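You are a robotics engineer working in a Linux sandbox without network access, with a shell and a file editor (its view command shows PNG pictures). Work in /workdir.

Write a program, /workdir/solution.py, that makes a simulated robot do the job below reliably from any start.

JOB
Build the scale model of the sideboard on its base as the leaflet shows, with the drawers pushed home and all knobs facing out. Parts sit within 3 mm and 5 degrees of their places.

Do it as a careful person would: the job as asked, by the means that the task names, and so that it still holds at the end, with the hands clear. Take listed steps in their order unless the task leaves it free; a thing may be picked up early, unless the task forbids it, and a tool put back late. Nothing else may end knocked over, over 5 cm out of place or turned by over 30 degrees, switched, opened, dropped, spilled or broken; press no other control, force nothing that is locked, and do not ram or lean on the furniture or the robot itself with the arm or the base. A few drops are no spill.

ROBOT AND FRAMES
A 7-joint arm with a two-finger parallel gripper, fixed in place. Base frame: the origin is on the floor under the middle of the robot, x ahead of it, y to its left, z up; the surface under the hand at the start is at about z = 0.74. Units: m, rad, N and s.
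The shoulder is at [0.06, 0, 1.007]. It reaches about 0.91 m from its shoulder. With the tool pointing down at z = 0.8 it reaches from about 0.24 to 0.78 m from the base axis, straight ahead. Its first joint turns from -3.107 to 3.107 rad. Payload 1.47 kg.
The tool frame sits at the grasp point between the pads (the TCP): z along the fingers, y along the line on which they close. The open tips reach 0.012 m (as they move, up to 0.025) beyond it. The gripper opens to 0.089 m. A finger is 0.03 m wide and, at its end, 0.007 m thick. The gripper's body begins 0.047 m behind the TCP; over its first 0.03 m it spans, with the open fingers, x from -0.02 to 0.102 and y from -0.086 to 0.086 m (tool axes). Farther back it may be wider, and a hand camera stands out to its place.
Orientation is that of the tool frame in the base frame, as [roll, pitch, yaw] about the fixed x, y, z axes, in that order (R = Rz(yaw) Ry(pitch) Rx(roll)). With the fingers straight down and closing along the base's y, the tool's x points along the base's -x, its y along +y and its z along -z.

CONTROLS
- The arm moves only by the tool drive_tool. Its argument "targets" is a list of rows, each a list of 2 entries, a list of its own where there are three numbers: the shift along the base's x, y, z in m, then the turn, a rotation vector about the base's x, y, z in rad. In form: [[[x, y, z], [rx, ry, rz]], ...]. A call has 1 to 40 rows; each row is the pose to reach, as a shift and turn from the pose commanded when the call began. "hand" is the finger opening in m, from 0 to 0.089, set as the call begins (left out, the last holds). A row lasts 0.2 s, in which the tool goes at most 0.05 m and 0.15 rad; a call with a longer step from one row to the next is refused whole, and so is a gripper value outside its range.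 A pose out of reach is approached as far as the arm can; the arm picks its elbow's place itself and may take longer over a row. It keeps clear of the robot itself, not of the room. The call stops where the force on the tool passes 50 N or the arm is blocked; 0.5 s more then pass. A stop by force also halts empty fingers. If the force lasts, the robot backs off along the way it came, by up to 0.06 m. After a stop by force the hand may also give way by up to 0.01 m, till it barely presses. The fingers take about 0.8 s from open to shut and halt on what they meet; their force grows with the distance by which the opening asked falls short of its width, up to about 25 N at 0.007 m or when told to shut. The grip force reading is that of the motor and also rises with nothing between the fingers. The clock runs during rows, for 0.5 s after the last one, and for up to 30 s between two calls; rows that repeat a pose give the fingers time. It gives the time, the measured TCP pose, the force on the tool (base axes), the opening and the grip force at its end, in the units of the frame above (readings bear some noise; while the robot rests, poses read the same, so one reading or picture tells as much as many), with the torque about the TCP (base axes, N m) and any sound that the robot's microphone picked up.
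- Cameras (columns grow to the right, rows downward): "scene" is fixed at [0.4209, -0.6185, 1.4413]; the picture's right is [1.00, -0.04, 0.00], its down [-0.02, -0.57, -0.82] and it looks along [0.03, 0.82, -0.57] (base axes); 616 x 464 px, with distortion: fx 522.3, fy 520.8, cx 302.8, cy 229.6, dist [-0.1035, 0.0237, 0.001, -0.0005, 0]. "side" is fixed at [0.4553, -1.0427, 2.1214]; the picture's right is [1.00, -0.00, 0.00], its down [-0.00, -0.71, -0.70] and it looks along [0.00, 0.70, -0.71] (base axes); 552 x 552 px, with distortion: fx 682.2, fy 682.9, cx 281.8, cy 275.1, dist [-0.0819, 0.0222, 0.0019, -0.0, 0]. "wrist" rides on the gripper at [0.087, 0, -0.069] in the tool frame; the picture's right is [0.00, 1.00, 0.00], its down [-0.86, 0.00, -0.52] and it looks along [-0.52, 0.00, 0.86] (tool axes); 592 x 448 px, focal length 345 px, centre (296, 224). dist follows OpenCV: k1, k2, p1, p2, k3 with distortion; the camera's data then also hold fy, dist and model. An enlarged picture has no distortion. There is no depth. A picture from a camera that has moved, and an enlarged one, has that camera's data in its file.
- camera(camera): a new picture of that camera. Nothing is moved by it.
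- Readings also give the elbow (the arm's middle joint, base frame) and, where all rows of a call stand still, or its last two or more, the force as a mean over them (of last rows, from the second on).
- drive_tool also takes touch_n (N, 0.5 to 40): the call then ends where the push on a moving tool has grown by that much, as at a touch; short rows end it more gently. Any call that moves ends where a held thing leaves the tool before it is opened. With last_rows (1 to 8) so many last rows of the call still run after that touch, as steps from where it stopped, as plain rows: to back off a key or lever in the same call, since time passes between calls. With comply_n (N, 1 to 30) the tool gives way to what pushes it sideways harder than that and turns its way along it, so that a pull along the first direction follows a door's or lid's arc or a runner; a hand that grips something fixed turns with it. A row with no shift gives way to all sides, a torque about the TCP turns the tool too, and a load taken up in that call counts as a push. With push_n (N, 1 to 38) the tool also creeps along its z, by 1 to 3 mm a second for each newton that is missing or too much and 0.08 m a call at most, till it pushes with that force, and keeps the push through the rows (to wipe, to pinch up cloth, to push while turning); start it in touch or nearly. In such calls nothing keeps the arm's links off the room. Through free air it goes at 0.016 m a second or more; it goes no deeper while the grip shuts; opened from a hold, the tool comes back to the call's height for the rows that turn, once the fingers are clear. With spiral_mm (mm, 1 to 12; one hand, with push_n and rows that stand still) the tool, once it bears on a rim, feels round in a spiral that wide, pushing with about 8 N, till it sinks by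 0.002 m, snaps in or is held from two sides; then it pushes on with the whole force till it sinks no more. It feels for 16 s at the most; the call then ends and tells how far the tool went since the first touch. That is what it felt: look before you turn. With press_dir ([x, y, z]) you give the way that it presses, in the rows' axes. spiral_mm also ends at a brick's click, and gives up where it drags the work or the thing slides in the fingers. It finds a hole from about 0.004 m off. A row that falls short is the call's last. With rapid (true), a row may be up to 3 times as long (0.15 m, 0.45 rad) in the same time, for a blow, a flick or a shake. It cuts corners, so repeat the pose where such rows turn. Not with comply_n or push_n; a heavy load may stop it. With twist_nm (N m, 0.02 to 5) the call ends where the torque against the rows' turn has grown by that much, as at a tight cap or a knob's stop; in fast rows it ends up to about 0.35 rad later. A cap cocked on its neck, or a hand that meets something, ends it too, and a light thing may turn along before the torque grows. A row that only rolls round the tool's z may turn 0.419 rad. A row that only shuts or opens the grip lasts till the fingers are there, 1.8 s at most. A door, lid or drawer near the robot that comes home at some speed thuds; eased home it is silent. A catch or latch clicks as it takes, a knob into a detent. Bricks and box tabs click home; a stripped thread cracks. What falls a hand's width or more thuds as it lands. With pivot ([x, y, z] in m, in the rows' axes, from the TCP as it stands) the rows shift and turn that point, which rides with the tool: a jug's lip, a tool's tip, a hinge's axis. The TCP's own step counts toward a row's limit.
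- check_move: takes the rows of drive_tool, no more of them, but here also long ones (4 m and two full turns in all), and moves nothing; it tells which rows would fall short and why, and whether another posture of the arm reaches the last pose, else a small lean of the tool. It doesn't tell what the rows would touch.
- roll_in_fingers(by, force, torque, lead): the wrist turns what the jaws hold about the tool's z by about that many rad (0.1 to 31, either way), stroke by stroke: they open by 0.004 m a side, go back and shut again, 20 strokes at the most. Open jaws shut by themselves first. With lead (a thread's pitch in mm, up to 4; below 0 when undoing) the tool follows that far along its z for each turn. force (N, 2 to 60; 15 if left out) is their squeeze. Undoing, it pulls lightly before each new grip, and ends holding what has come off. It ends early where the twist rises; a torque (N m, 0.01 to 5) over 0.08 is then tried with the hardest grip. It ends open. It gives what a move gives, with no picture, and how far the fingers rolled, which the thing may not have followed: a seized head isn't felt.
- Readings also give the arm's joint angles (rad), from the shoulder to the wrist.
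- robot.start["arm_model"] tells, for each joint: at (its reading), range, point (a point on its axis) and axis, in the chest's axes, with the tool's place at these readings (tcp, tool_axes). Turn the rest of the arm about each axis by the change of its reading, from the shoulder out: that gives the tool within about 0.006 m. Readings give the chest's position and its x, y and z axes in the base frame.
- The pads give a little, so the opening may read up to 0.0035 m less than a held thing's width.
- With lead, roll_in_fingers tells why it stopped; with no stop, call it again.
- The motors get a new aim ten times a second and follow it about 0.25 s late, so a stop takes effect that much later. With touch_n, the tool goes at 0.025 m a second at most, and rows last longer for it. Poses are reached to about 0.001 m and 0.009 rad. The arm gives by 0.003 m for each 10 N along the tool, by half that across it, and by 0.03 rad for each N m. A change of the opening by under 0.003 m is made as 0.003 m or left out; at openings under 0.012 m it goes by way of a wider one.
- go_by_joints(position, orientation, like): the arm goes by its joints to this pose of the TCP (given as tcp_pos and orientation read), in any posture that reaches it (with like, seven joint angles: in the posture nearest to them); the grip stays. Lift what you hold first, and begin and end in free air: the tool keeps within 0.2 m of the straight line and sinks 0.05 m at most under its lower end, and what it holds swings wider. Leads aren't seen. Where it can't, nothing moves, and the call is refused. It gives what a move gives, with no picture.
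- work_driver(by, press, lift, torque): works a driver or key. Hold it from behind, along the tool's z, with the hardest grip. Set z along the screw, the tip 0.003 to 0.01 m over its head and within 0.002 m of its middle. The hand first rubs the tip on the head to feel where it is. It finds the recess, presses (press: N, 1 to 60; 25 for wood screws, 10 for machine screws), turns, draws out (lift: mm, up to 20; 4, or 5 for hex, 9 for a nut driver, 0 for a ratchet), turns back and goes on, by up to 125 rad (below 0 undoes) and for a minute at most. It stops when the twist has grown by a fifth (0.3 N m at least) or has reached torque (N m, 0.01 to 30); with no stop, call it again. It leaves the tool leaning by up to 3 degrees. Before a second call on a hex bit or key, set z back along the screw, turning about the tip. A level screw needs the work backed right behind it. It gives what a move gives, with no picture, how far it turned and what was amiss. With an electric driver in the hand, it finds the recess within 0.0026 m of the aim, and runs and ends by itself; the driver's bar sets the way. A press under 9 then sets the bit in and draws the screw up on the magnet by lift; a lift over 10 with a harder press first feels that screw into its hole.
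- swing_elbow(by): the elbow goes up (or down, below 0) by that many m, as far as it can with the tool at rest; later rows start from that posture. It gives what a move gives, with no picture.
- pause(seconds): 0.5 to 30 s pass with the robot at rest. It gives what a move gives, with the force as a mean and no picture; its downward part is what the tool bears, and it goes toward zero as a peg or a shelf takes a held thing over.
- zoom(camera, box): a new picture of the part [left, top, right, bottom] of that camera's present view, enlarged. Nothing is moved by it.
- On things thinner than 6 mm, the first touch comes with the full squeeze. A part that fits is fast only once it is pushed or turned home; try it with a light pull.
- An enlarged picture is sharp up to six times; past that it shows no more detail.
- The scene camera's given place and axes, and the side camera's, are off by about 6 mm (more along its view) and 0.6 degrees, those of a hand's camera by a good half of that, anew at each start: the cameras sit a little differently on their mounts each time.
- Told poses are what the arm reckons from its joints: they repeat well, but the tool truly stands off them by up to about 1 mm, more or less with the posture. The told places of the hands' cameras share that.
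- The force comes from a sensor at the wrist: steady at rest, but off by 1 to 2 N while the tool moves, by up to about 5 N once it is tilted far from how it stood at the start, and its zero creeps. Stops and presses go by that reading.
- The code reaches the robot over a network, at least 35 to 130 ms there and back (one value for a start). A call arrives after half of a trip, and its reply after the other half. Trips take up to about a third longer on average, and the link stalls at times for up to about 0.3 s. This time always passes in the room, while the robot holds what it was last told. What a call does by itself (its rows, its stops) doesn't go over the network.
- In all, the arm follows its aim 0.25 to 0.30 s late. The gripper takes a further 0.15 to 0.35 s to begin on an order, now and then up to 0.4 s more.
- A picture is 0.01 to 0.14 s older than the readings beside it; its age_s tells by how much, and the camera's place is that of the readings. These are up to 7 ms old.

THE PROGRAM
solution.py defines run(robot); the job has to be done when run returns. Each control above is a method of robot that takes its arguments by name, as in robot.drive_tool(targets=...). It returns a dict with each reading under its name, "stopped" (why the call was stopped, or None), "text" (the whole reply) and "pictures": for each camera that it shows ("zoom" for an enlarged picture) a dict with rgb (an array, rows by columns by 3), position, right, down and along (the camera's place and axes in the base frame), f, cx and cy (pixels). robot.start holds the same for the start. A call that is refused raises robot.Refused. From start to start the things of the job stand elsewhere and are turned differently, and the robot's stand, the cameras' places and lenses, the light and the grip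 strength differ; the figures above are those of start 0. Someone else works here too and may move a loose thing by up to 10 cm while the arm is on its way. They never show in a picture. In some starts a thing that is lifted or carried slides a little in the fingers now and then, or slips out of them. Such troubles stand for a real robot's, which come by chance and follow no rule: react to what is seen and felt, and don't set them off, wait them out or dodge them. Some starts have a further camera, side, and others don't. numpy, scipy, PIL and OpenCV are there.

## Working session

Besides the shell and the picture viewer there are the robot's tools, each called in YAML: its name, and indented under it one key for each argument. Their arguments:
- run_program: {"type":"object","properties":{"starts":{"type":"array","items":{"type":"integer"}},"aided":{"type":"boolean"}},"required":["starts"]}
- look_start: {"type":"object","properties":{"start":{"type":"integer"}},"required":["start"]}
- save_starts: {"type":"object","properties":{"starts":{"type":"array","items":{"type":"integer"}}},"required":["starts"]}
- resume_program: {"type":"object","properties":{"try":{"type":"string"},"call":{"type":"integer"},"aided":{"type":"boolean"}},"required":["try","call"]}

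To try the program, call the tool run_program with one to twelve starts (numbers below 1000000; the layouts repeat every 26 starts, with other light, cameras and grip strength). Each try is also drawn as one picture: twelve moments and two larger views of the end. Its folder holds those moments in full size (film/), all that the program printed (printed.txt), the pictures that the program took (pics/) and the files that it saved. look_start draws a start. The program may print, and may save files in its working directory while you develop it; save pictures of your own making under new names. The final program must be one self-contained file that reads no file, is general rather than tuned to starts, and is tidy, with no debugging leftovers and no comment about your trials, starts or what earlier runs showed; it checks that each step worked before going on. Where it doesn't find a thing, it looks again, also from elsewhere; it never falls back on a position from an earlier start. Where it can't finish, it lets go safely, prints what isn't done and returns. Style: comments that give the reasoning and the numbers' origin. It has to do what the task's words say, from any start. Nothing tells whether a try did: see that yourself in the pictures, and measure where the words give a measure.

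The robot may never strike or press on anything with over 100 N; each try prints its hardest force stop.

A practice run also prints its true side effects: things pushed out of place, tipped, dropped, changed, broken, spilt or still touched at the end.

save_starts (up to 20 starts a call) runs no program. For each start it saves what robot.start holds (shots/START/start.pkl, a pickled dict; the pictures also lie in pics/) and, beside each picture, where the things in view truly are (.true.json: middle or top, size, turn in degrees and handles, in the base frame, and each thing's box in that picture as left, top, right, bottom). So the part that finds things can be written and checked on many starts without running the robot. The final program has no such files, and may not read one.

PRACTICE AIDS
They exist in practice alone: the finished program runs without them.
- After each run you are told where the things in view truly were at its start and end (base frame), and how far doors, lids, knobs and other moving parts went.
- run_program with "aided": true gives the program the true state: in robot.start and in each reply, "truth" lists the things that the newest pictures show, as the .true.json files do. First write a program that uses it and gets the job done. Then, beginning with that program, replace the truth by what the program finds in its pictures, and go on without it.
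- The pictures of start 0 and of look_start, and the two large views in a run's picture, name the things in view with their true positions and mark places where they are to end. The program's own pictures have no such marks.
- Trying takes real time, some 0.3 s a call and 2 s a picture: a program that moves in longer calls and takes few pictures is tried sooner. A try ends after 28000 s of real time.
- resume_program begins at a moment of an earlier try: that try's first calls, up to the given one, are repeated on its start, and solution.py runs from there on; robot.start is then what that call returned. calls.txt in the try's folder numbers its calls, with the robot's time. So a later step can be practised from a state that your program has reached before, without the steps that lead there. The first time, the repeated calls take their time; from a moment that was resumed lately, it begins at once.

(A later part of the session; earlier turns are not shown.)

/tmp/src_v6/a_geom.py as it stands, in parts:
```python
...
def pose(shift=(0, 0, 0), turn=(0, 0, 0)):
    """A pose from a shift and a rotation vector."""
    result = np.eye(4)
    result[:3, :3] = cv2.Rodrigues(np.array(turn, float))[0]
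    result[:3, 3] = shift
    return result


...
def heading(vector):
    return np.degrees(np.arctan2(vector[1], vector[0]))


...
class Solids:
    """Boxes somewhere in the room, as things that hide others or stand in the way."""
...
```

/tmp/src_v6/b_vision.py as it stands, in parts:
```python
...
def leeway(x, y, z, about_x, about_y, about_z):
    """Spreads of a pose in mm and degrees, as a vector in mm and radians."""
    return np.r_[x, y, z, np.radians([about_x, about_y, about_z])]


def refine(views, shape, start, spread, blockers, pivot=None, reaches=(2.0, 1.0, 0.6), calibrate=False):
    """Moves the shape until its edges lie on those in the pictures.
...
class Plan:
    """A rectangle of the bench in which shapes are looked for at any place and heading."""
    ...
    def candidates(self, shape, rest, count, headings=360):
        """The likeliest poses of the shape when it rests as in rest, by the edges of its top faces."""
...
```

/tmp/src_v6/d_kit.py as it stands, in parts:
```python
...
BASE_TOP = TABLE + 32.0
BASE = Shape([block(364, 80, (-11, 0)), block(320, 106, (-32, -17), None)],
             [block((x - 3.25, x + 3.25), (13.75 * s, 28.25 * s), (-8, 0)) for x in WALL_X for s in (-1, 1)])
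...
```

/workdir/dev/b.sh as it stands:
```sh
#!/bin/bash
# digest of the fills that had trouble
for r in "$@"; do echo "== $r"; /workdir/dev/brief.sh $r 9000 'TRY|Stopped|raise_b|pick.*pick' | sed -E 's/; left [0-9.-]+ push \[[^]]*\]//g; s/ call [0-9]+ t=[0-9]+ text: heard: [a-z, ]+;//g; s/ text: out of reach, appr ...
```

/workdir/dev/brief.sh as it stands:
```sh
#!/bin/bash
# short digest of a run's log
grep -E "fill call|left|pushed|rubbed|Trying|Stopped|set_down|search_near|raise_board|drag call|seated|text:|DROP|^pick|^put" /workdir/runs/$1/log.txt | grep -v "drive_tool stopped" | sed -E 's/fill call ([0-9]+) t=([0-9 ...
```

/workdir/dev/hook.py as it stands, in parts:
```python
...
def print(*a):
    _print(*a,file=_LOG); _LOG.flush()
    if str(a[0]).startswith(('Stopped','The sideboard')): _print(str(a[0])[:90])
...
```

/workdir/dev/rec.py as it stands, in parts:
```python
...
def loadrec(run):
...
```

run_program:
  starts: [78,79,80,81,82,83]

```text
start 78: the program ran to its end; ended at 96 s after 58 calls; force stops 0; side effects: none; picture: runs/032_start78/film.png
truly, at the start (base frame, m): model end middle [-0.001, 0.512, 0.8], turned -50.0 degrees; model divider middle [-0.03, 0.547, 0.8], turned -50.0 degrees; model divider middle [0.029, 0.476, 0.8], turned -50.0 degrees; model divider middle [0.089, 0.406, 0.8], turned -50.0 degrees; model end middle [0.059, 0.441, 0.8], turned 130.0 degrees; wide model shelf middle [0.105, 0.662, 0.761], turned -65.0 degrees; wide model backboard middle [0.622, 0.127, 0.793], turned -47.0 degrees; narrow model shelf middle [0.151, 0.563, 0.761], turned -65.0 degrees; narrow model backboard middle [0.566, 0.076, 0.793], turned -47.0 degrees; narrow model shelf middle [0.238, 0.603, 0.761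], turned -65.0 degrees; narrow model backboard middle [0.594, 0.101, 0.793], turned -47.0 degrees; wide model shelf middle [0.192, 0.702, 0.761], turned -65.0 degrees; wide model backboard middle [0.65, 0.153, 0.793], turned -47.0 degrees; model drawer middle [0.705, -0.038, 0.76], turned -101.0 degrees; model drawer middle [0.824, 0.173, 0.76], turned 14.0 degrees; model drawer middle [0.609, 0.307, 0.76], turned 51.0 degrees
truly, at the end (base frame, m): model end middle [-0.001, 0.512, 0.8], turned -50.0 degrees; model divider middle [-0.03, 0.547, 0.8], turned -50.0 degrees; model divider middle [0.029, 0.476, 0.8], turned -50.0 degrees; model divider middle [0.089, 0.406, 0.8], turned -50.0 degrees; model end middle [0.059, 0.441, 0.8], turned 130.0 degrees; wide model shelf middle [0.105, 0.662, 0.761], turned -65.0 degrees; wide model backboard middle [0.622, 0.127, 0.793], turned -47.0 degrees; narrow model shelf middle [0.151, 0.563, 0.761], turned -65.0 degrees; narrow model backboard middle [0.566, 0.076, 0.793], turned -47.0 degrees; narrow model shelf middle [0.238, 0.603, 0.761], turned -65.0 degrees; narrow model backboard middle [0.594, 0.101, 0.793], turned -47.0 degrees; wide model shelf middle [0.192, 0.702, 0.761], turned -65.0 degrees; wide model backboard middle [0.65, 0.153, 0.793], turned -47.0 degrees; model drawer middle [0.705, -0.038, 0.76], turned -101.0 degrees; model drawer middle [0.824, 0.173, 0.76], turned 14.0 degrees; model drawer middle [0.609, 0.307, 0.76], turned 51.0 degrees
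Stopped: the base is not to be seen. Not in place: end, end, divider, divider, divider, wi
end t=96 cpu=21

start 79: the program ran to its end; ended at 984 s after 625 calls; force stops 0; side effects: none; picture: runs/032_start79/film.png
truly, at the start (base frame, m): model end middle [0.015, 0.581, 0.8], turned -41.0 degrees; model divider middle [-0.02, 0.611, 0.8], turned -41.0 degrees; model divider middle [0.05, 0.55, 0.8], turned -41.0 degrees; model divider middle [0.119, 0.49, 0.8], turned -41.0 degrees; model end middle [0.085, 0.52, 0.8], turned 139.0 degrees; wide model shelf middle [0.156, 0.706, 0.761], turned -39.0 degrees; wide model backboard middle [0.637, 0.251, 0.793], turned -37.0 degrees; narrow model shelf middle [0.241, 0.638, 0.761], turned -39.0 degrees; narrow model backboard middle [0.591, 0.19, 0.793], turned -37.0 degrees; narrow model shelf middle [0.301, 0.713, 0.761], turned -39.0 degrees; narrow model backboard middle [0.614, 0.22, 0.793], turned -37.0 degrees; wide model shelf middle [0.216, 0.781, 0.761], turned -39.0 degrees; wide model backboard middle [0.659, 0.281, 0.793], turned -37.0 degrees; model drawer middle [0.684, 0.084, 0.76], turned 51.0 degrees; model drawer middle [0.74, 0.34, 0.76], turned -37.0 degrees; model drawer middle [0.844, 0.137, 0.76], turned -44.0 degrees
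truly, at the end (base frame, m): model end middle [0.292, 0.536, 0.817], turned -45.0 degrees; model divider middle [0.465, 0.363, 0.817], turned 135.0 degrees; model divider middle [0.414, 0.414, 0.817], turned -45.0 degrees; model divider middle [0.363, 0.465, 0.817], turned -45.0 degrees; model end middle [0.536, 0.292, 0.817], turned 135.0 degrees; wide model shelf middle [0.327, 0.501, 0.817], turned -45.0 degrees; wide model backboard middle [0.352, 0.526, 0.817], turned -45.0 degrees; narrow model shelf middle [0.389, 0.44, 0.817], turned -45.0 degrees; narrow model backboard middle [0.413, 0.464, 0.817], turned -45.0 degrees; narrow model shelf middle [0.439, 0.389, 0.817], turned -45.0 degrees; narrow model backboard middle [0.464, 0.413, 0.817], turned -45.0 degrees; wide model shelf middle [0.501, 0.327, 0.817], turned -45.0 degrees; wide model backboard middle [0.526, 0.352, 0.817], turned -45.0 degrees; model drawer middle [0.383, 0.434, 0.792], turned -45.0 degrees; model drawer middle [0.433, 0.383, 0.792], turned -44.0 degrees; model drawer middle [0.383, 0.434, 0.84], turned -45.0 degrees
The sideboard is built.
end t=984 cpu=137

start 80: the program ran to its end; ended at 1296 s after 750 calls; force stops 0; side effects: none; picture: runs/032_start80/film.png
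truly, at the start (base frame, m): model end middle [0.07, 0.483, 0.8], turned -36.0 degrees; model divider middle [0.034, 0.51, 0.8], turned -36.0 degrees; model divider middle [0.108, 0.456, 0.8], turned -36.0 degrees; model divider middle [0.182, 0.401, 0.8], turned -36.0 degrees; model end middle [0.145, 0.428, 0.8], turned 144.0 degrees; wide model shelf middle [0.21, 0.569, 0.761], turned -36.0 degrees; wide model backboard middle [0.655, 0.113, 0.793], turned -45.0 degrees; narrow model shelf middle [0.298, 0.505, 0.761], turned -36.0 degrees; narrow model backboard middle [0.602, 0.06, 0.793], turned -45.0 degrees; narrow model shelf middle [0.355, 0.582, 0.761], turned -36.0 degrees; narrow model backboard middle [0.628, 0.087, 0.793], turned -45.0 degrees; wide model shelf middle [0.267, 0.647, 0.761], turned -36.0 degrees; wide model backboard middle [0.682, 0.14, 0.793], turned -45.0 degrees; model drawer middle [0.642, -0.103, 0.76], turned 52.0 degrees; model drawer middle [0.763, 0.189, 0.76], turned -164.0 degrees; model drawer middle [0.766, -0.031, 0.76], turned -100.0 degrees
truly, at the end (base frame, m): model end middle [0.327, 0.429, 0.817], turned -45.0 degrees; model divider middle [0.5, 0.257, 0.817], turned -45.0 degrees; model divider middle [0.449, 0.308, 0.817], turned -45.0 degrees; model divider middle [0.398, 0.358, 0.817], turned -45.0 degrees; model end middle [0.571, 0.186, 0.817], turned 135.0 degrees; wide model shelf middle [0.362, 0.395, 0.817], turned -45.0 degrees; wide model backboard middle [0.387, 0.419, 0.817], turned -45.0 degrees; narrow model shelf middle [0.475, 0.283, 0.817], turned 135.0 degrees; narrow model backboard middle [0.448, 0.358, 0.817], turned -45.0 degrees; narrow model shelf middle [0.424, 0.333, 0.817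], turned -45.0 degrees; narrow model backboard middle [0.5, 0.307, 0.817], turned -45.0 degrees; wide model shelf middle [0.537, 0.221, 0.817], turned -45.0 degrees; wide model backboard middle [0.561, 0.245, 0.817], turned -45.0 degrees; model drawer middle [0.418, 0.327, 0.792], turned -45.0 degrees; model drawer middle [0.418, 0.327, 0.84], turned -45.0 degrees; model drawer middle [0.468, 0.277, 0.792], turned -45.0 degrees
The sideboard is built.
end t=1296 cpu=338

start 81: the program ran to its end; ended at 833 s after 550 calls; force stops 0; side effects: none; picture: runs/032_start81/film.png
truly, at the start (base frame, m): model end middle [0.366, 0.269, 0.8], turned -88.0 degrees; model divider middle [0.365, 0.314, 0.8], turned -88.0 degrees; model divider middle [0.367, 0.222, 0.8], turned -88.0 degrees; model divider middle [0.37, 0.13, 0.8], turned -88.0 degrees; model end middle [0.369, 0.176, 0.8], turned 92.0 degrees; wide model shelf middle [0.554, 0.325, 0.761], turned -113.0 degrees; wide model backboard middle [0.448, -0.39, 0.793], turned -90.0 degrees; narrow model shelf middle [0.511, 0.225, 0.761], turned -113.0 degrees; narrow model backboard middle [0.372, -0.39, 0.793], turned -90.0 degrees; narrow model shelf middle [0.6, 0.188, 0.761], turned -113.0 degrees; narrow model backboard middle [0.41, -0.39, 0.793], turned -90.0 degrees; wide model shelf middle [0.642, 0.288, 0.761], turned -113.0 degrees; wide model backboard middle [0.486, -0.391, 0.793], turned -90.0 degrees; model drawer middle [0.59, -0.358, 0.76], turned 113.0 degrees; model drawer middle [0.442, -0.566, 0.76], turned 73.0 degrees; model drawer middle [0.678, -0.521, 0.76], turned 150.0 degrees
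truly, at the end (base frame, m): model end middle [0.485, 0.072, 0.817], turned -90.0 degrees; model divider middle [0.485, -0.172, 0.817], turned -90.0 degrees; model divider middle [0.485, -0.1, 0.817], turned -90.0 degrees; model divider middle [0.485, -0.028, 0.817], turned -90.0 degrees; model end middle [0.485, -0.272, 0.817], turned 90.0 degrees; wide model shelf middle [0.486, 0.024, 0.817], turned -90.0 degrees; wide model backboard middle [0.52, 0.023, 0.817], turned -90.0 degrees; narrow model shelf middle [0.486, -0.063, 0.817], turned -90.0 degrees; narrow model backboard middle [0.521, -0.064, 0.817], turned -90.0 degrees; narrow model shelf middle [0.485, -0.135, 0.817], turned -90.0 degrees; narrow model backboard middle [0.52, -0.136, 0.817], turned -90.0 degrees; wide model shelf middle [0.485, -0.222, 0.817], turned -90.0 degrees; wide model backboard middle [0.52, -0.223, 0.817], turned -90.0 degrees; model drawer middle [0.477, -0.063, 0.792], turned -90.0 degrees; model drawer middle [0.477, -0.136, 0.792], turned -90.0 degrees; model drawer middle [0.477, -0.064, 0.84], turned -90.0 degrees
The sideboard is built.
end t=833 cpu=99

start 82: the program ran to its end; ended at 1104 s after 634 calls; force stops 0; side effects: none; picture: runs/032_start82/film.png
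truly, at the start (base frame, m): model end middle [0.127, 0.43, 0.8], turned -40.0 degrees; model divider middle [0.092, 0.459, 0.8], turned -40.0 degrees; model divider middle [0.163, 0.4, 0.8], turned -40.0 degrees; model divider middle [0.233, 0.341, 0.8], turned -40.0 degrees; model end middle [0.198, 0.37, 0.8], turned 140.0 degrees; wide model shelf middle [0.263, 0.561, 0.761], turned -38.0 degrees; wide model backboard middle [0.723, 0.036, 0.793], turned -42.0 degrees; narrow model shelf middle [0.349, 0.494, 0.761], turned -38.0 degrees; narrow model backboard middle [0.672, -0.021, 0.793], turned -42.0 degrees; narrow model shelf middle [0.408, 0.57, 0.761], turned -38.0 degrees; narrow model backboard middle [0.698, 0.007, 0.793], turned -42.0 degrees; wide model shelf middle [0.323, 0.637, 0.761], turned -38.0 degrees; wide model backboard middle [0.748, 0.064, 0.793], turned -42.0 degrees; model drawer middle [0.845, -0.051, 0.76], turned 55.0 degrees; model drawer middle [0.713, -0.213, 0.76], turned -38.0 degrees; model drawer middle [0.755, 0.207, 0.76], turned 167.0 degrees
truly, at the end (base frame, m): model end middle [0.398, 0.359, 0.817], turned -45.0 degrees; model divider middle [0.571, 0.186, 0.817], turned -45.0 degrees; model divider middle [0.52, 0.237, 0.817], turned -45.0 degrees; model divider middle [0.469, 0.288, 0.817], turned -45.0 degrees; model end middle [0.642, 0.115, 0.817], turned 135.0 degrees; wide model shelf middle [0.433, 0.324, 0.817], turned -45.0 degrees; wide model backboard middle [0.458, 0.349, 0.817], turned -45.0 degrees; narrow model shelf middle [0.495, 0.263, 0.817], turned -45.0 degrees; narrow model backboard middle [0.52, 0.287, 0.817], turned -45.0 degrees; narrow model shelf middle [0.546, 0.212, 0.817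], turned -45.0 degrees; narrow model backboard middle [0.571, 0.236, 0.817], turned -45.0 degrees; wide model shelf middle [0.607, 0.15, 0.817], turned -45.0 degrees; wide model backboard middle [0.632, 0.175, 0.817], turned -45.0 degrees; model drawer middle [0.489, 0.256, 0.84], turned -45.0 degrees; model drawer middle [0.489, 0.257, 0.792], turned -45.0 degrees; model drawer middle [0.54, 0.206, 0.792], turned -45.0 degrees
Stopped: no top plank can be taken so that it goes in its place. Not in place: top plank.
end t=1104 cpu=327

start 83: the program ran to its end; ended at 840 s after 558 calls; force stops 0; side effects: none; picture: runs/032_start83/film.png
truly, at the start (base frame, m): model end middle [0.352, 0.428, 0.8], turned -82.0 degrees; model divider middle [0.346, 0.473, 0.8], turned -82.0 degrees; model divider middle [0.359, 0.382, 0.8], turned -82.0 degrees; model divider middle [0.371, 0.291, 0.8], turned -82.0 degrees; model end middle [0.365, 0.336, 0.8], turned 98.0 degrees; wide model shelf middle [0.48, 0.398, 0.761], turned -93.0 degrees; wide model backboard middle [0.425, -0.283, 0.793], turned -79.0 degrees; narrow model shelf middle [0.475, 0.29, 0.761], turned -93.0 degrees; narrow model backboard middle [0.351, -0.298, 0.793], turned -79.0 degrees; narrow model shelf middle [0.571, 0.285, 0.761], turned -93.0 degrees; narrow model backboard middle [0.388, -0.291, 0.793], turned -79.0 degrees; wide model shelf middle [0.575, 0.394, 0.761], turned -93.0 degrees; wide model backboard middle [0.463, -0.276, 0.793], turned -79.0 degrees; model drawer middle [0.53, -0.424, 0.76], turned -94.0 degrees; model drawer middle [0.694, -0.338, 0.76], turned 175.0 degrees; model drawer middle [0.324, -0.47, 0.76], turned 15.0 degrees
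truly, at the end (base frame, m): model end middle [0.485, -0.172, 0.817], turned 90.0 degrees; model divider middle [0.485, -0.072, 0.817], turned 90.0 degrees; model divider middle [0.485, 0.0, 0.817], turned -90.0 degrees; model divider middle [0.485, 0.072, 0.817], turned -90.0 degrees; model end middle [0.485, 0.172, 0.817], turned -90.0 degrees; wide model shelf middle [0.486, 0.123, 0.817], turned -90.0 degrees; wide model backboard middle [0.52, 0.124, 0.817], turned -90.0 degrees; narrow model shelf middle [0.486, 0.036, 0.817], turned -90.0 degrees; narrow model backboard middle [0.521, 0.036, 0.817], turned -90.0 degrees; narrow model shelf middle [0.486, -0.036, 0.817], turned -90.0 degrees; narrow model backboard middle [0.52, -0.036, 0.817], turned -90.0 degrees; wide model shelf middle [0.486, -0.123, 0.817], turned -90.0 degrees; wide model backboard middle [0.521, -0.123, 0.817], turned -90.0 degrees; model drawer middle [0.477, 0.036, 0.792], turned -90.0 degrees; model drawer middle [0.477, -0.035, 0.792], turned -90.0 degrees; model drawer middle [0.477, 0.037, 0.84], turned -90.0 degrees
The sideboard is built.
end t=840 cpu=100
```

```bash
cd /workdir; cat runs/032_start78/log.txt | cut -c1-220 | head -50; W=900 dev/b.sh 032_start79 032_start80 032_start81 032_start82 032_start83; cat dev/rec.py
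```

```text
unfold call 0 t=0 cpu=1: q=[ 1.3 -0.4 -0.   2.3 -0.   1.3 -1.8]
unfold call 14 t=22 cpu=1: q=[-0.1 -0.1 -0.8  1.6 -0.1  1.1  0.1]
      call 33 t=57 text: out of reach, approached as far as the arm can: row 1 (row 1: the arm would meet the robot's body; short by 0.02 m and 0.0 rad)
unfold call 33 t=57 cpu=13: q=[ 0.5 -0.8  0.7  1.9  0.8  1.4 -0.6]
unfold call 51 t=79 cpu=13: q=[-0.1  0.3 -0.8  1.2  0.3  1.2 -0.1]
Stopped: the base is not to be seen. Not in place: end, end, divider, divider, divider, wide shelf, wide shelf, narrow shelf, narrow shelf, wide backboard, wide backboard, narrow backboard, narrow backboard, drawer, draw
== 032_start79
[192] wide shelf:;pick@195 tilt 0 c4.90 w 56 d 11;put;TRY: the wide shelf does not sit in the hand as it should.;set_down@204 ;put;put; found@99 215 780 761;pick@237 tilt 0 c4.90 w 56 d 11;put;TRY: the wide shelf does not sit in the hand as it should.;set_down@246  left -3.5 short;pick@261 tilt 0 c0.00 w 56 d 10 left 0.2 short;seat 0.4 0.90/68;seat 0.5 0.93/184;seat 0.4 0.94/287
== 032_start80
[275] wide backboard:;pick@277 tilt 0 c0.00 w 4 d 16;put;TRY: the part slipped out of the fingers.; found@130 683 139 792;pick@303 tilt 1 c0.00 w 4 d 16 left 0.8 short;seat 0.2 1.00/57;seat 0.3 1.00/124;seat 0.3 1.00/191
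[377] drawer:;pick@380 tilt 0 c0.00 w 5 d 12;put;TRY: the part slipped out of the fingers.; found@177 645 -102 760;pick@406 tilt 0 c0.00 w 5 d 12 left 0.0 short; pushed -0.2 True;seat 0.5 0.90/24;seat 0.3 0.95/112;seat 0.1 0.94/185
[630] top plank:;TRY: no top plank ...; found@263 371 248 745;TRY: no top plank ...; found@273 371 248 745
[667] top plank:;drag@672 top plank by [ -1. -64. -0.] turn 0;pick@690 tilt 0 c1.00 w 42 d 4;TRY: the part slipped out of the fingers.; found@291 374 195 745;pick@717 tilt 0 c1.00 w 42 d 4 left 0.0 short; pushed 0.3 True;seat 0.4 0.87/228;seat 0.6 0.85/492;seat 0.7 0.85/752;
== 032_start81
== 032_start82
[409] drawer:;pick@412 tilt 0 c1.40 w 58 d 25 left 0.2 short;pick@430 tilt 0 c0.00 w 5 d 12 left -2.0 short;seat 0.4 0.97/205
[527] top plank:;pick@531 tilt 0 c1.90 w 42 d 4;put;TRY: the part slipped out of the fingers.; found@235 446 165 745;TRY: no top plank ...; found@245 446 165 745;TRY: no top plank ...; found@255 446 165 745
[593] top plank:;TRY: no top plank ...; found@265 446 165 745;TRY: no top plank ...; found@275 446 165 745;Stopped: no top plank ...
== 032_start83
from dev.lib import *
def loadrec(run):
    R=pickle.load(open(f'/workdir/runs/{run}/rec.pkl','rb'))
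    lenses=[Lens() for l in R['lenses']]
    for l,o in zip(lenses,R['lenses']): l.offset=o
    class L:
        def __getitem__(s,i):
            d=R['views'][i]; t=d['told']
            v=View(dict(rgb=cv2.imdecode(d['png'],1),f=d['f'],cx=d['c'][0],cy=d['c'][1],right=t[:3,0],down=t[:3,1],along=t[:3,2],position=t[:3,3]/1000),lenses[d['lens']],unplain(d['robot'])); v.number=i
            return v
        def __len__(s): return len(R['views'])
        def of(s,r):
            vs=[s[i] for i in r['views']]
            for v,t in zip(vs,r['tolds']): v.told=t
            return vs
    return L(),R['rec'],R
def unplain(x):
    if isinstance(x,tuple) and x and isinstance(x[0],str):
        if x[0]=='Solids': return Solids(*x[1:])
        s=Shape.__new__(Shape); s.solids=unplain(x[1]); s.points,s.tangents,s.normals,s.chamfers,s.weights=[a.astype(float) for a in x[2:]]
        return s
    return x
def shape_of(r):
    if r['shape']=='guide': return unplain(r['guide'])
    g=globals()[r['shape']]
    return g if isinstance(g,Shape) else g.shape
def blockers_of(r): return [unplain(x) for x in r['args'] if isinstance(x,tuple) and isinstance(x[0],str)][0]
if __name__=='__main__':
    run=sys.argv[1]; V,rec,R=loadrec(run)
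    ims=[]
    for a in sys.argv[2:]:
        if a[0]=='r':
            r=rec[int(a[1:])]
            ims+=[draw(v,[Thing(shape_of(r),r['frame'])],1,blockers_of(r)) for v in V.of(r)[-3:]]
        else: ims.append(V[int(a)].image.astype(np.uint8))
    ims=[cv2.resize(i,(592,448)) for i in ims]
    mont(ims,'v/a.png',min(3,len(ims)) if len(ims)!=4 else 2,1.0 if len(ims)<=6 else 0.8)
```

View /workdir/runs/032_start78/film.png

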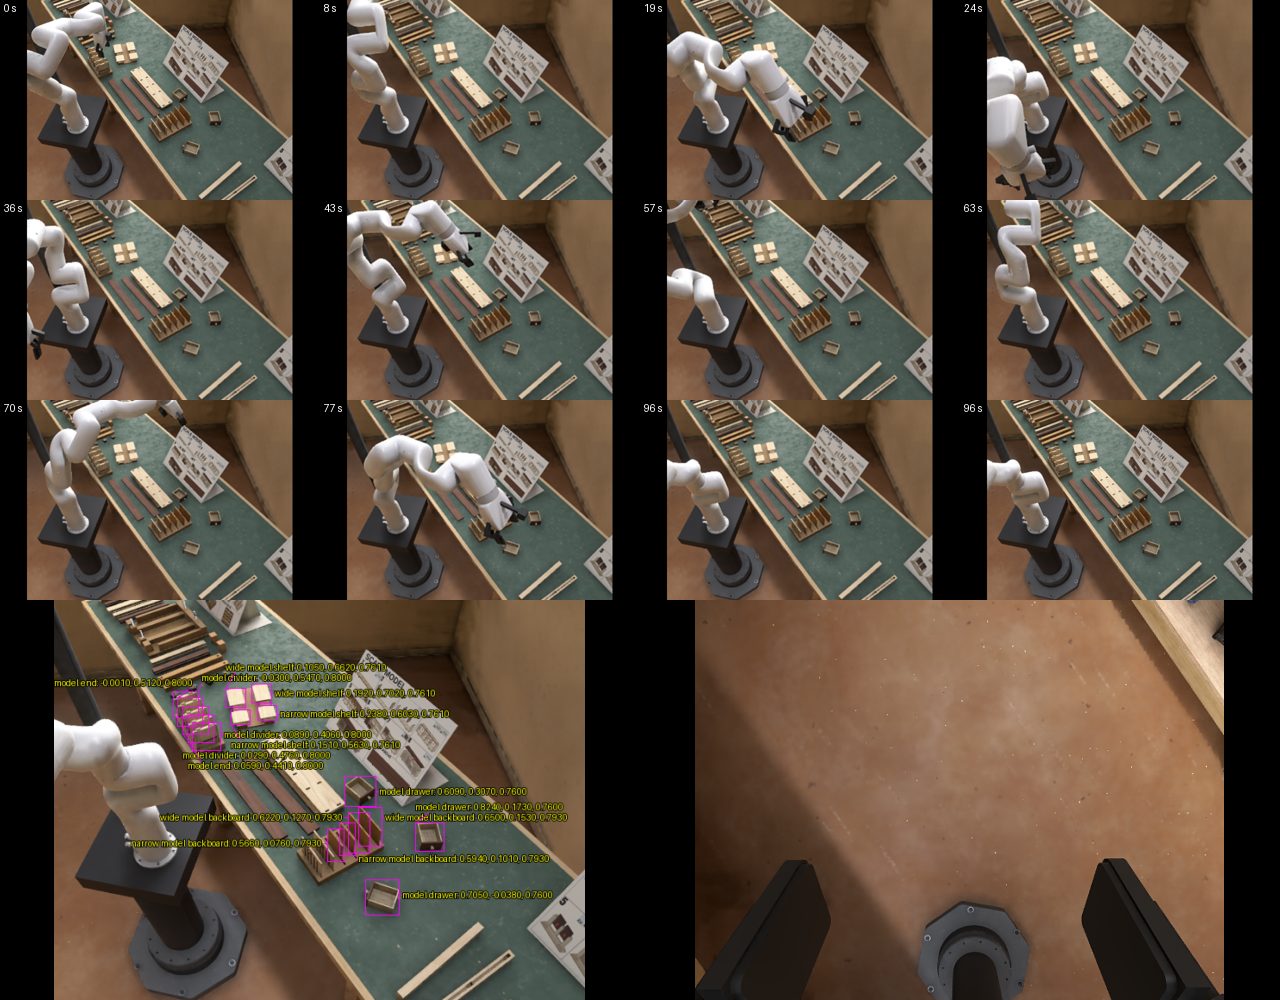

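```bash
cd /workdir; cat > dev/t_base.py <<'E'
from dev.rec import *
V,rec,R=loadrec(sys.argv[1])
print(len(V), R['start'].keys())
views=[V[i] for i in range(7)]
for v in views: print(v.told[:3,3].round(), v.told[:3,2].round(2))
plan = Plan(views, np.eye(4), (-300, 850), (-850, 850))
for g in plan.candidates(BASE,pose(BASE_TOP*Z),5,180):
    f=refine(views,BASE,g,leeway(6,6,0.7,0.3,0.3,4),Solids(),reaches=(6,3,2))
    print(g[:3,3].round(),round(heading(g[:3,0])),f.frame[:3,3].round(),round(f.score,2),round(f.shown))
E
dev/py -m dev.t_base 032_start78; dev/py -m dev.rec 032_start78 2 3 4 5 11 12; cat src/b_vision.py
```

```text
27 dict_keys(['stopped', 'text', 'time_s', 'tcp_pos', 'orientation', 'contact_force', 'moment', 'gripper_width', 'grip_force', 'joint angles', 'elbow', 'chest position', 'chest axes', 'arm_model'])
[  69.  339. 1094.] [ 0.52 -0.   -0.86]
[ 645. -642. 1915.] [-0.12  0.61 -0.78]
[1066.  873. 1915.] [-0.5  -0.44 -0.75]
[-125.  568. 1334.] [ 0. -0. -1.]
[ 215.  577. 1334.] [ 0. -0. -1.]
[ 505.  400. 1335.] [-0.  0. -1.]
[ 651.   94. 1334.] [-0. -0. -1.]
[416. 344. 772.] 136 [416. 345. 771.] 0.54 1186
[ 272. -670.  772.] 137 [ 272. -675.  772.] 0.21 240
[ 224. -624.  772.] 136 [ 223. -628.  772.] 0.21 240
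[  -6. -402.  772.] 134 [  -9. -402.  772.] 0.23 266
[ 210. -612.  772.] 137 [ 209. -615.  772.] 0.23 240
# ---------------------------------------------------------------------------- pictures

def edge_field(image):
    """Edge direction (as a doubled angle) times a strength that saturates at 1.

    Gradients count relative to the brightness, so that shade and exposure matter little. Steps
    under about 3 % a pixel, such as wood grain and noise, stay weak.
    """
    image = cv2.GaussianBlur(image, (0, 0), 0.7)
    scale = 8 * (image.mean(2, keepdims=True) + 40)
    gx, gy = cv2.Sobel(image, cv2.CV_32F, 1, 0) / scale, cv2.Sobel(image, cv2.CV_32F, 0, 1) / scale
    xx, yy, xy = (gx * gx).mean(2), (gy * gy).mean(2), (gx * gy).mean(2)
    field = np.dstack([xx - yy, 2 * xy]) / (xx + yy + 0.03 ** 2)[..., None]
    return cv2.GaussianBlur(field.astype(np.float32), (0, 0), 0.6)


def doubled(normals):
    return np.stack([normals[..., 0] ** 2 - normals[..., 1] ** 2, 2 * normals[..., 0] * normals[..., 1]], axis=-1)


def told_camera(picture):
    frame = np.eye(4)
    frame[:3, :3] = Rotation.from_matrix(np.c_[picture["right"], picture["down"], picture["along"]]).as_matrix()
    frame[:3, 3] = 1000 * np.asarray(picture["position"])
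    return frame


class Lens:
    """How the camera really sits, as a correction to its told pose; shared by all views."""

    def __init__(self):
        self.offset = np.eye(4)


class View:
    """One picture; robot holds the parts of the robot that may be in its way."""

    def __init__(self, picture, lens, robot=Solids()):
        self.image = picture["rgb"].astype(np.float32)
        self.size = np.array(self.image.shape[1::-1])
        self.focal, self.centre = picture["f"], np.array([picture["cx"], picture["cy"]])
        self.told, self.lens, self.robot = told_camera(picture), lens, robot

    @property
    def camera(self):
        return self.told @ self.lens.offset

    def pixels(self, seen):
        """Array coordinates of points that are given in the camera's frame."""
        return seen[..., :2] / np.maximum(seen[..., 2:], 1.0) * self.focal + self.centre - 0.5

    def shows(self, points, blockers):
        seen = apply(inverse(self.camera), points)
        pixels = self.pixels(seen)
        shown = (seen[:, 2] > 10) & (pixels > 3).all(1) & (pixels < self.size - 4).all(1)
        shown[shown] = ~(blockers + self.robot).hide(points[shown], self.camera[:3, 3])
        return shown

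    def colours(self, points):
        where = self.pixels(apply(inverse(self.camera), points)).astype(np.float32)
        return cv2.remap(self.image, where[None], None, cv2.INTER_LINEAR)[0]

    def edges(self, shape, frame, blockers):
        """The shape's edge points that show: their places on it, normals in the picture, weights."""
        to_camera = inverse(self.camera) @ frame
        towards = inverse(to_camera)[:3, 3] - shape.points
        towards /= np.linalg.norm(towards, axis=1, keepdims=True)
        facing = np.einsum("nkj,nj->nk", shape.normals, towards)
        use = (facing.max(1) > 0.03) & (np.abs((towards * shape.tangents).sum(1)) < 0.985)
        outside = shape.points + 0.25 * shape.normals.sum(1)
        use[use] = self.shows(apply(frame, outside[use]), blockers + shape.solids.at(frame))
        normals, facing = shape.normals[use], facing[use]
        # A chamfer has two edges. The one that shows best is the outline, or else the one
        # beside the face that looks up less, since the light comes from above.
        lit = normals @ frame[2, :3]
        outline = facing.min(1) < 0
        darker = np.where(np.abs(lit[:, 0] - lit[:, 1]) > 0.3, lit.argmin(1), facing.argmin(1))
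        on_face = np.where(outline, np.where(facing.sum(1) > 0, facing.argmin(1), facing.argmax(1)), darker)
        points = shape.points[use] - shape.chamfers[use, None] * normals[np.arange(len(normals)), 1 - on_face]
        along = self.pixels(apply(to_camera, points + shape.tangents[use])) - self.pixels(apply(to_camera, points))
        along /= np.linalg.norm(along, axis=1, keepdims=True) + 1e-9
        return points, along[:, ::-1] * (1, -1), shape.weights[use]

    def crossings(self, seen, normals, reach):
        """The four strongest picture edges within reach (mm) of each point, along its normal."""
        pixels = self.pixels(seen)
        span = max(reach * self.focal / np.median(seen[:, 2]), 3.0)
        step = max(span / 12, 0.5)
        offsets = step * np.arange(-round(span / step) - 2, round(span / step) + 3)
        image = cv2.GaussianBlur(self.image, (0, 0), max(0.6, 0.7 * step))
        across = pixels[:, None] + offsets[:, None] * normals[:, None]
        sideways = max(1.5, step) * (normals[:, ::-1] * (1, -1))[:, None]
        profile = sum(cv2.remap(image, (across + k * sideways).astype(np.float32), None, cv2.INTER_LINEAR,
                                borderMode=cv2.BORDER_REPLICATE) for k in (-1, 0, 1)) / 3
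        slope = np.sqrt(((profile[:, 2:] - profile[:, :-2]) ** 2).mean(2)) * max(1.0, 1 / step)
        before, here, after = slope[:, :-2], slope[:, 1:-1], slope[:, 2:]
        strength = np.where((here > before) & (here >= after), here / (profile[:, 2:-2].mean(2) + 40), 0)
        vertex = offsets[2:-2] + step * 0.5 * (before - after) / np.minimum(before - 2 * here + after, -1e-6)
        best = np.argsort(-strength, axis=1)[:, :4]
        strength = np.take_along_axis(strength, best, 1)
        strength = np.where(strength > 0.03, strength ** 2 / (strength ** 2 + 0.08 ** 2), 0)
        return (pixels * normals).sum(1, keepdims=True) + np.take_along_axis(vertex, best, 1), strength

    def plan(self, ground, size, height):
        """The picture laid out on a level plane; ground maps the plan's pixels to the robot's x, y."""
        columns, rows = np.meshgrid(np.arange(size[0]), np.arange(size[1]))
        points = np.dstack([np.dstack([columns, rows, np.ones_like(rows)]) @ ground.T, np.full(rows.shape, height)])
        where = self.pixels(apply(inverse(self.camera), points)).astype(np.float32)
        free = np.ones(self.image.shape[:2], np.uint8)
        for corners in self.robot.grown(3.0).corners():
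            seen = apply(inverse(self.camera), corners)
            if seen[:, 2].min() > 10:
                cv2.fillConvexPoly(free, cv2.convexHull(self.pixels(seen).astype(np.int32)), 0)
        valid = cv2.erode(cv2.remap(free, where, None, cv2.INTER_NEAREST), np.ones((5, 5)))
        return cv2.remap(self.image, where, None, cv2.INTER_LINEAR), valid


class Camera:
    """One of the cameras. The fixed ones distort, except in enlarged pictures, so they always enlarge."""

    def __init__(self, robot, name):
        self.robot, self.name, self.lens = robot, name, Lens()
        self.whole = View(robot.start["pictures"][name], self.lens)

    def picture(self, frame, points, margin):
        """A picture from the told pose, enlarged as far as it holds the points with a margin (mm)."""
        whole = self.whole
        low, high = np.zeros(2), whole.size
        seen = apply(inverse(frame @ self.lens.offset), np.reshape(points, (-1, 3)))
        seen = seen[seen[:, 2] > 20]
        if len(seen):
            pixels, rim = whole.pixels(seen), margin * whole.focal / seen[:, 2:]
            low, high = np.clip([(pixels - rim).min(0), (pixels + rim).max(0)], 0, whole.size)
        zoom = np.clip((whole.size / np.maximum(high - low, 1)).min(), 1.0, 6.0)
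        if zoom < 1.1 and self.name == "wrist":
            return self.robot.camera(camera=self.name)["pictures"][self.name]
        half = whole.size / max(zoom, 1.1) / 2
        middle = np.clip((low + high) / 2, half, whole.size - half)
        box = np.r_[middle - half, middle + half].round().astype(int).tolist()
        return self.robot.zoom(camera=self.name, box=box)["pictures"]["zoom"]


# ---------------------------------------------------------------------------- fitting shapes

class Fit:
    """A fitted pose; score is the share of the shown edges that the pictures bear out."""

    def __init__(self, frame, score=0.0, shown=0.0):
        self.frame, self.score, self.shown = frame, score, shown

    @property
    def evidence(self):
        """Borne edges count for the fit and missed ones against it; chance bears out up to half."""
        return self.shown * (self.score - 0.55)


def leeway(x, y, z, about_x, about_y, about_z):
    """Spreads of a pose in mm and degrees, as a vector in mm and radians."""
    return np.r_[x, y, z, np.radians([about_x, about_y, about_z])]


def refine(views, shape, start, spread, blockers, pivot=None, reaches=(2.0, 1.0, 0.6), calibrate=False):
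    """Moves the shape until its edges lie on those in the pictures.

    spread is how far it may be from start, along and about the axes of pivot (the robot's axes
    at the shape's origin by default). With calibrate, the camera's seat is fitted as well.
    """
    pivot = pose(start[:3, 3]) if pivot is None else pivot
    seat = leeway(5, 5, 5, 0.6, 0.6, 0.6) if calibrate else np.full(6, 1e-6)
    prior = np.diag(1 / np.r_[spread, seat] ** 2)
    lens, first_seat = views[0].lens, views[0].lens.offset
    change, frame = np.zeros(12), start
    for reach in reaches:
        found = []
        for view in views:
            points, normals, weights = view.edges(shape, frame, blockers)
            if len(points) > 3:
                seen = apply(inverse(view.camera) @ frame, points)
                found.append((view, points, normals, weights, *view.crossings(seen, normals, reach)))
        if not found:
            return Fit(start)
        for width in reach * np.array([0.6, 0.5, 0.4, 0.3, 0.25]):
            normal, right, borne, shown = prior.copy(), -prior @ change, 0.0, 0.0
            for view, points, normals, weights, places, strengths in found:
                seen = apply(inverse(view.camera) @ frame, points)
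                pixel = seen[:, 2:] / view.focal
                misses = (places - (view.pixels(seen) * normals).sum(1, keepdims=True)) * pixel
                trust = strengths / (1 + (misses / np.maximum(width, 0.7 * pixel)) ** 2) ** 2
                pick = np.arange(len(points)), trust.argmax(1)
                # Errors along one edge are alike, so each point is given a generous 0.3 mm.
                weight = weights * trust[pick] / (0.3 ** 2 + pixel[:, 0] ** 2)
                slope = np.c_[normals, -(normals * seen[:, :2]).sum(1) / seen[:, 2]]
                pivoted = slope @ (inverse(view.camera) @ pivot)[:3, :3]
                lever = apply(inverse(pivot) @ frame, points) - change[:3]
                rows = np.c_[pivoted, np.cross(lever, pivoted), -slope, -np.cross(seen, slope)]
                normal += rows.T @ (weight[:, None] * rows)
                right += rows.T @ (weight * misses[pick])
                hit = (np.abs(misses) < np.maximum(0.4, pixel)) * np.minimum(1.0, 2 * strengths)
                borne, shown = borne + weights @ hit.max(1), shown + weights.sum()
            change += np.linalg.solve(normal, right)
            frame = pivot @ pose(change[:3], change[3:6]) @ inverse(pivot) @ start
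            if calibrate:
                lens.offset = first_seat @ pose(change[6:9], change[9:])
    return Fit(frame, borne / shown, shown)


def search(views, shape, start, spans, blockers, pivot=None, step=1.0, keep=3):
    """Tries a grid of poses within spans of start (as in refine) and gives the best distinct ones."""
    pivot = pose(start[:3, 3]) if pivot is None else pivot
    to_pivot = inverse(pivot) @ start
    seen = [(view, *view.edges(shape, start, blockers)) for view in views]
    seen = [entry for entry in seen if len(entry[1]) > 3]
    if not seen:
        return []
    lever = np.linalg.norm(apply(to_pivot, np.concatenate([entry[1] for entry in seen])), axis=1)
    steps = np.r_[[step] * 3, [1.5 * step / np.percentile(lever, 85)] * 3]
    grids = [s * np.arange(-int(span / s), int(span / s) + 1) for span, s in zip(spans, steps)]
    shifts = np.array(list(itertools.product(*grids[:3])))
    turns = np.array(list(itertools.product(*grids[3:])))
    scores = np.zeros((len(turns), len(shifts)))
    for view, *edges in seen:
        points, normals, weights = (column[::len(edges[0]) // 250 + 1] for column in edges)
        to_camera = inverse(view.camera) @ pivot
        points = apply(to_pivot, points)
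        shrink = min(1.0, 1.3 / step * np.median(apply(to_camera, points)[:, 2]) / view.focal)
        field = edge_field(cv2.resize(view.image, None, fx=shrink, fy=shrink, interpolation=cv2.INTER_AREA))
        wanted = doubled(normals) * weights[:, None]
        for k, turn in enumerate(turns):
            moved = apply(to_camera @ pose(turn=turn), points) + (shifts @ to_camera[:3, :3].T)[:, None]
            where = ((view.pixels(moved) + 0.5) * shrink - 0.5).astype(np.float32)
            scores[k] += np.einsum("snk,nk->s", cv2.remap(field, where, None, cv2.INTER_LINEAR), wanted)
    best = []
    for index in np.argsort(-scores, axis=None)[:300]:
        change = np.r_[shifts[index % len(shifts)], turns[index // len(shifts)]]
        if len(best) < keep and all(np.abs((change - other) / steps).max() > 2.5 for other in best):
            best.append(change)
    return [pivot @ pose(change[:3], change[3:]) @ to_pivot for change in best]


def locate(views, shape, start, spans, spread, blockers, pivot=None, step=1.0):
    """Search, then refine; gives the fit that the pictures bear out best."""
    guesses = search(views, shape, start, spans, blockers, pivot, step)
    fits = [refine(views, shape, guess, spread, blockers, pivot, (2 * step, 1.0, 0.6)) for guess in guesses]
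    return max(fits, key=lambda fit: fit.score, default=Fit(start))


class Strays:
    """The edges in a set of views that none of the known things accounts for."""

    def __init__(self, views, middle, known):
        self.views, self.fields, self.scales, self.known = views, [], [], solids_of(known)
        for view in views:
            # At 1.5 mm a pixel, a board's two faces still have an edge each.
            scale = min(1.0, np.linalg.norm(middle - view.camera[:3, 3]) / view.focal / 1.5)
            field = edge_field(cv2.resize(view.image, None, fx=scale, fy=scale, interpolation=cv2.INTER_AREA))
            explained = np.zeros(field.shape[:2], np.uint8)
            for thing in known:
                points = view.edges(thing.shape, thing.frame, self.known)[0]
                for pixel in (view.pixels(apply(inverse(view.camera) @ thing.frame, points)) + 0.5) * scale:
                    cv2.circle(explained, pixel.astype(int).tolist(), 2, 1, -1)
            self.fields.append(field * (explained == 0)[..., None])
            self.scales.append(scale)

    def sample(self, points, blur):
        """For each view: its camera's axes, the points as it sees them, and the edge field there."""
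        for view, field, scale in zip(self.views, self.fields, self.scales):
            seen = apply(inverse(view.camera), points)
            where = ((view.pixels(seen) + 0.5) * scale - 0.5).astype(np.float32)
            yield view.camera[:3, :3], seen, cv2.remap(cv2.GaussianBlur(field, (0, 0), blur), where, None, cv2.INTER_LINEAR)

    def lines(self, points, count):
        """Those of the points that most surely lie on an edge, and its direction at each.

        An edge in a picture puts the true one in a plane through the camera. On a true edge the
        planes of all views share one direction.
        """
        spread = 0.0
        for axes, seen, value in self.sample(points, 0.5):
            angle = np.arctan2(value[..., 1], value[..., 0]) / 2
            normals = np.dstack([np.cos(angle), np.sin(angle)])
            planes = np.dstack([normals, -(normals * seen[..., :2]).sum(2) / seen[..., 2]]) @ axes.T
            spread = spread + np.einsum("mn,mni,mnj->mnij", np.linalg.norm(value, axis=2) / (planes ** 2).sum(2), planes, planes)
        spread, points = spread.reshape(-1, 3, 3), points.reshape(-1, 3)
        strong = np.argsort(-np.trace(spread, axis1=1, axis2=2))[:10 * count]
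        strong = strong[~self.known.grown(1.0).contain(points[strong])]
        sizes, directions = np.linalg.eigh(spread[strong])
        best = np.argsort(sizes @ (10, -2, -1))[:count]
        return points[strong[best]], directions[best, :, 0]

    def support(self, shape, turns, shifts, blur):
        """How well a box lies on them at each pose. It needs edges that run two ways, in several views."""
        sample = np.linspace(0, len(shape.points) - 1, 64).astype(int)
        axes, total = turns.as_matrix().transpose(0, 2, 1), 0.0
        for camera, seen, value in self.sample(shape.points[sample] @ axes + shifts[:, None], blur):
            ahead = shape.tangents[sample] @ axes @ camera
            along = ahead[..., :2] - seen[..., :2] * ahead[..., 2:] / seen[..., 2:]
            total = total - (value * doubled(along)).sum(2) / ((along ** 2).sum(2) + 0.05)
        ways = np.sqrt(np.maximum(total, 0) ** 2 @ shape.tangents[sample])
        return ways.sum(1) ** 2 - (ways ** 2).sum(1)

    def poses(self, shape, low, high, allowed):
        """Likely poses of a box that lies any way round between the corners low and high.

        Each first guess has one of its edges on a found line. The better ones climb by small changes.
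        """
        random = np.random.default_rng(0)
        points, directions = self.lines(random.uniform(low, high, (800, 1000, 3)), 3000)
        found, edge = random.integers(len(points), size=60000), random.integers(len(shape.points), size=60000)
        between = np.cross(shape.tangents[edge], directions[found])
        between *= (np.arccos((shape.tangents[edge] * directions[found]).sum(1)) / np.linalg.norm(between, axis=1))[:, None]
        turns = Rotation.from_rotvec(directions[found] * random.uniform(0, 2 * np.pi, (len(found), 1))) * Rotation.from_rotvec(between)
        shifts = points[found] - turns.apply(shape.points[edge])
        for keep, brood, blur, step in ((1500, 1, 2.0, 0), (300, 20, 1.6, 5), (100, 60, 1.2, 4), (40, 100, 0.8, 3), (40, 100, 0.6, 1.5)):
            parents = np.repeat(np.arange(len(shifts)), brood)
            # Steps come in all sizes, and the first child of each parent is its copy.
            size = step * random.uniform(size=(len(parents), 1)) * (np.arange(len(parents)) % brood > 0)[:, None]
            turns = turns[parents] * Rotation.from_rotvec(size * random.normal(0, 0.025, (len(parents), 3)))
            shifts = shifts[parents] + size * random.normal(size=(len(parents), 3))
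            scores = np.concatenate([self.support(shape, turns[k:k + 6000], shifts[k:k + 6000], blur)
                                     for k in range(0, len(shifts), 6000)])
            chosen = []
            for k in (brood * np.arange(len(scores) // brood) + scores.reshape(-1, brood).argmax(1))[
                    np.argsort(-scores.reshape(-1, brood).max(1))]:
                crowd = (np.linalg.norm(shifts[chosen] - shifts[k], axis=1) < 8).sum()
                if crowd <= keep // 100 and allowed(pose(shifts[k], turns[int(k)].as_rotvec())):
                    chosen.append(k)
                    if len(chosen) == keep:
                        break
            turns, shifts = turns[chosen], shifts[chosen]
        return [pose(shift, turn) for shift, turn in zip(shifts, turns.as_rotvec())]


class Plan:
    """A rectangle of the bench in which shapes are looked for at any place and heading."""

    PIXEL = 2.0

    def __init__(self, views, frame, xs, ys):
        self.views, self.frame, self.fields = views, frame, {}
        self.size = (int((xs[1] - xs[0]) / self.PIXEL), int((ys[1] - ys[0]) / self.PIXEL))
        self.ground = np.c_[self.PIXEL * frame[:2, :2], apply(frame, (xs[0], ys[0], 0))[:2]]

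    def field(self, height):
        """Edges at this height agree between the views; those at other heights smear out."""
        if height not in self.fields:
            plans = [view.plan(self.ground, self.size, height) for view in self.views]
            total = sum(edge_field(image) * valid[..., None] for image, valid in plans)
            count = np.maximum(sum(valid for _, valid in plans), 1)[..., None]
            self.fields[height] = cv2.GaussianBlur((total / count).astype(np.float32), (0, 0), 0.8)
        return self.fields[height]

    def candidates(self, shape, rest, count, headings=360):
        """The likeliest poses of the shape when it rests as in rest, by the edges of its top faces."""
        points, tangents = apply(rest, shape.points), shape.tangents @ rest[:3, :3].T
        above = apply(rest, shape.points + 0.25 * shape.normals.sum(1))
        top = ((shape.normals @ rest[2, :3]).max(1) > 0.4) & (np.abs(tangents[:, 2]) < 0.2)
        top &= ~shape.solids.at(rest).hide(above, above + 500 * Z) & (points[:, 2] > TABLE + 2)
        levels = []
        while top.any() and len(levels) < 2:
            level = max((top & (np.abs(points[:, 2] - z) < 5.5) for z in np.unique(points[top, 2].round())), key=np.sum)
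            if not levels or level.sum() > 0.3 * levels[0].sum():
                levels.append(level)
            top &= ~level
        radius = np.linalg.norm(points[:, :2], axis=1).max()
        half = int(radius / self.PIXEL) + 2
        best, best_heading = np.full(self.size[::-1], -1.0), np.zeros(self.size[::-1])
        for angle in np.linspace(0, headings, int(np.radians(headings) * radius / 4.0), endpoint=False):
            turn, score = spin(Z, angle)[:2, :2], 0.0
            for level in levels:
                kernel = np.zeros((2 * half + 1, 2 * half + 1, 2), np.float32)
                cells = np.round(points[level, :2] @ turn.T / self.PIXEL).astype(int) + half
                np.add.at(kernel, (cells[:, 1], cells[:, 0]), -doubled(tangents[level, :2] @ turn.T))
                field = self.field(round(np.median(points[level, 2])))
                score = score + sum(cv2.filter2D(field[..., k], -1, kernel[..., k], borderType=cv2.BORDER_CONSTANT)
                                    for k in (0, 1))
            best_heading[score > best] = angle
            best = np.maximum(best, score)
        peaks = np.argwhere((best == cv2.dilate(best, np.ones((7, 7)))) & (best > 0))
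        peaks = sorted(peaks, key=lambda peak: -best[tuple(peak)])[:count]
        offset = heading(self.frame[:3, 0])
        return [pose((*self.ground @ (column, row, 1), 0)) @ spin(Z, offset + best_heading[row, column]) @ rest
                for row, column in peaks]
```

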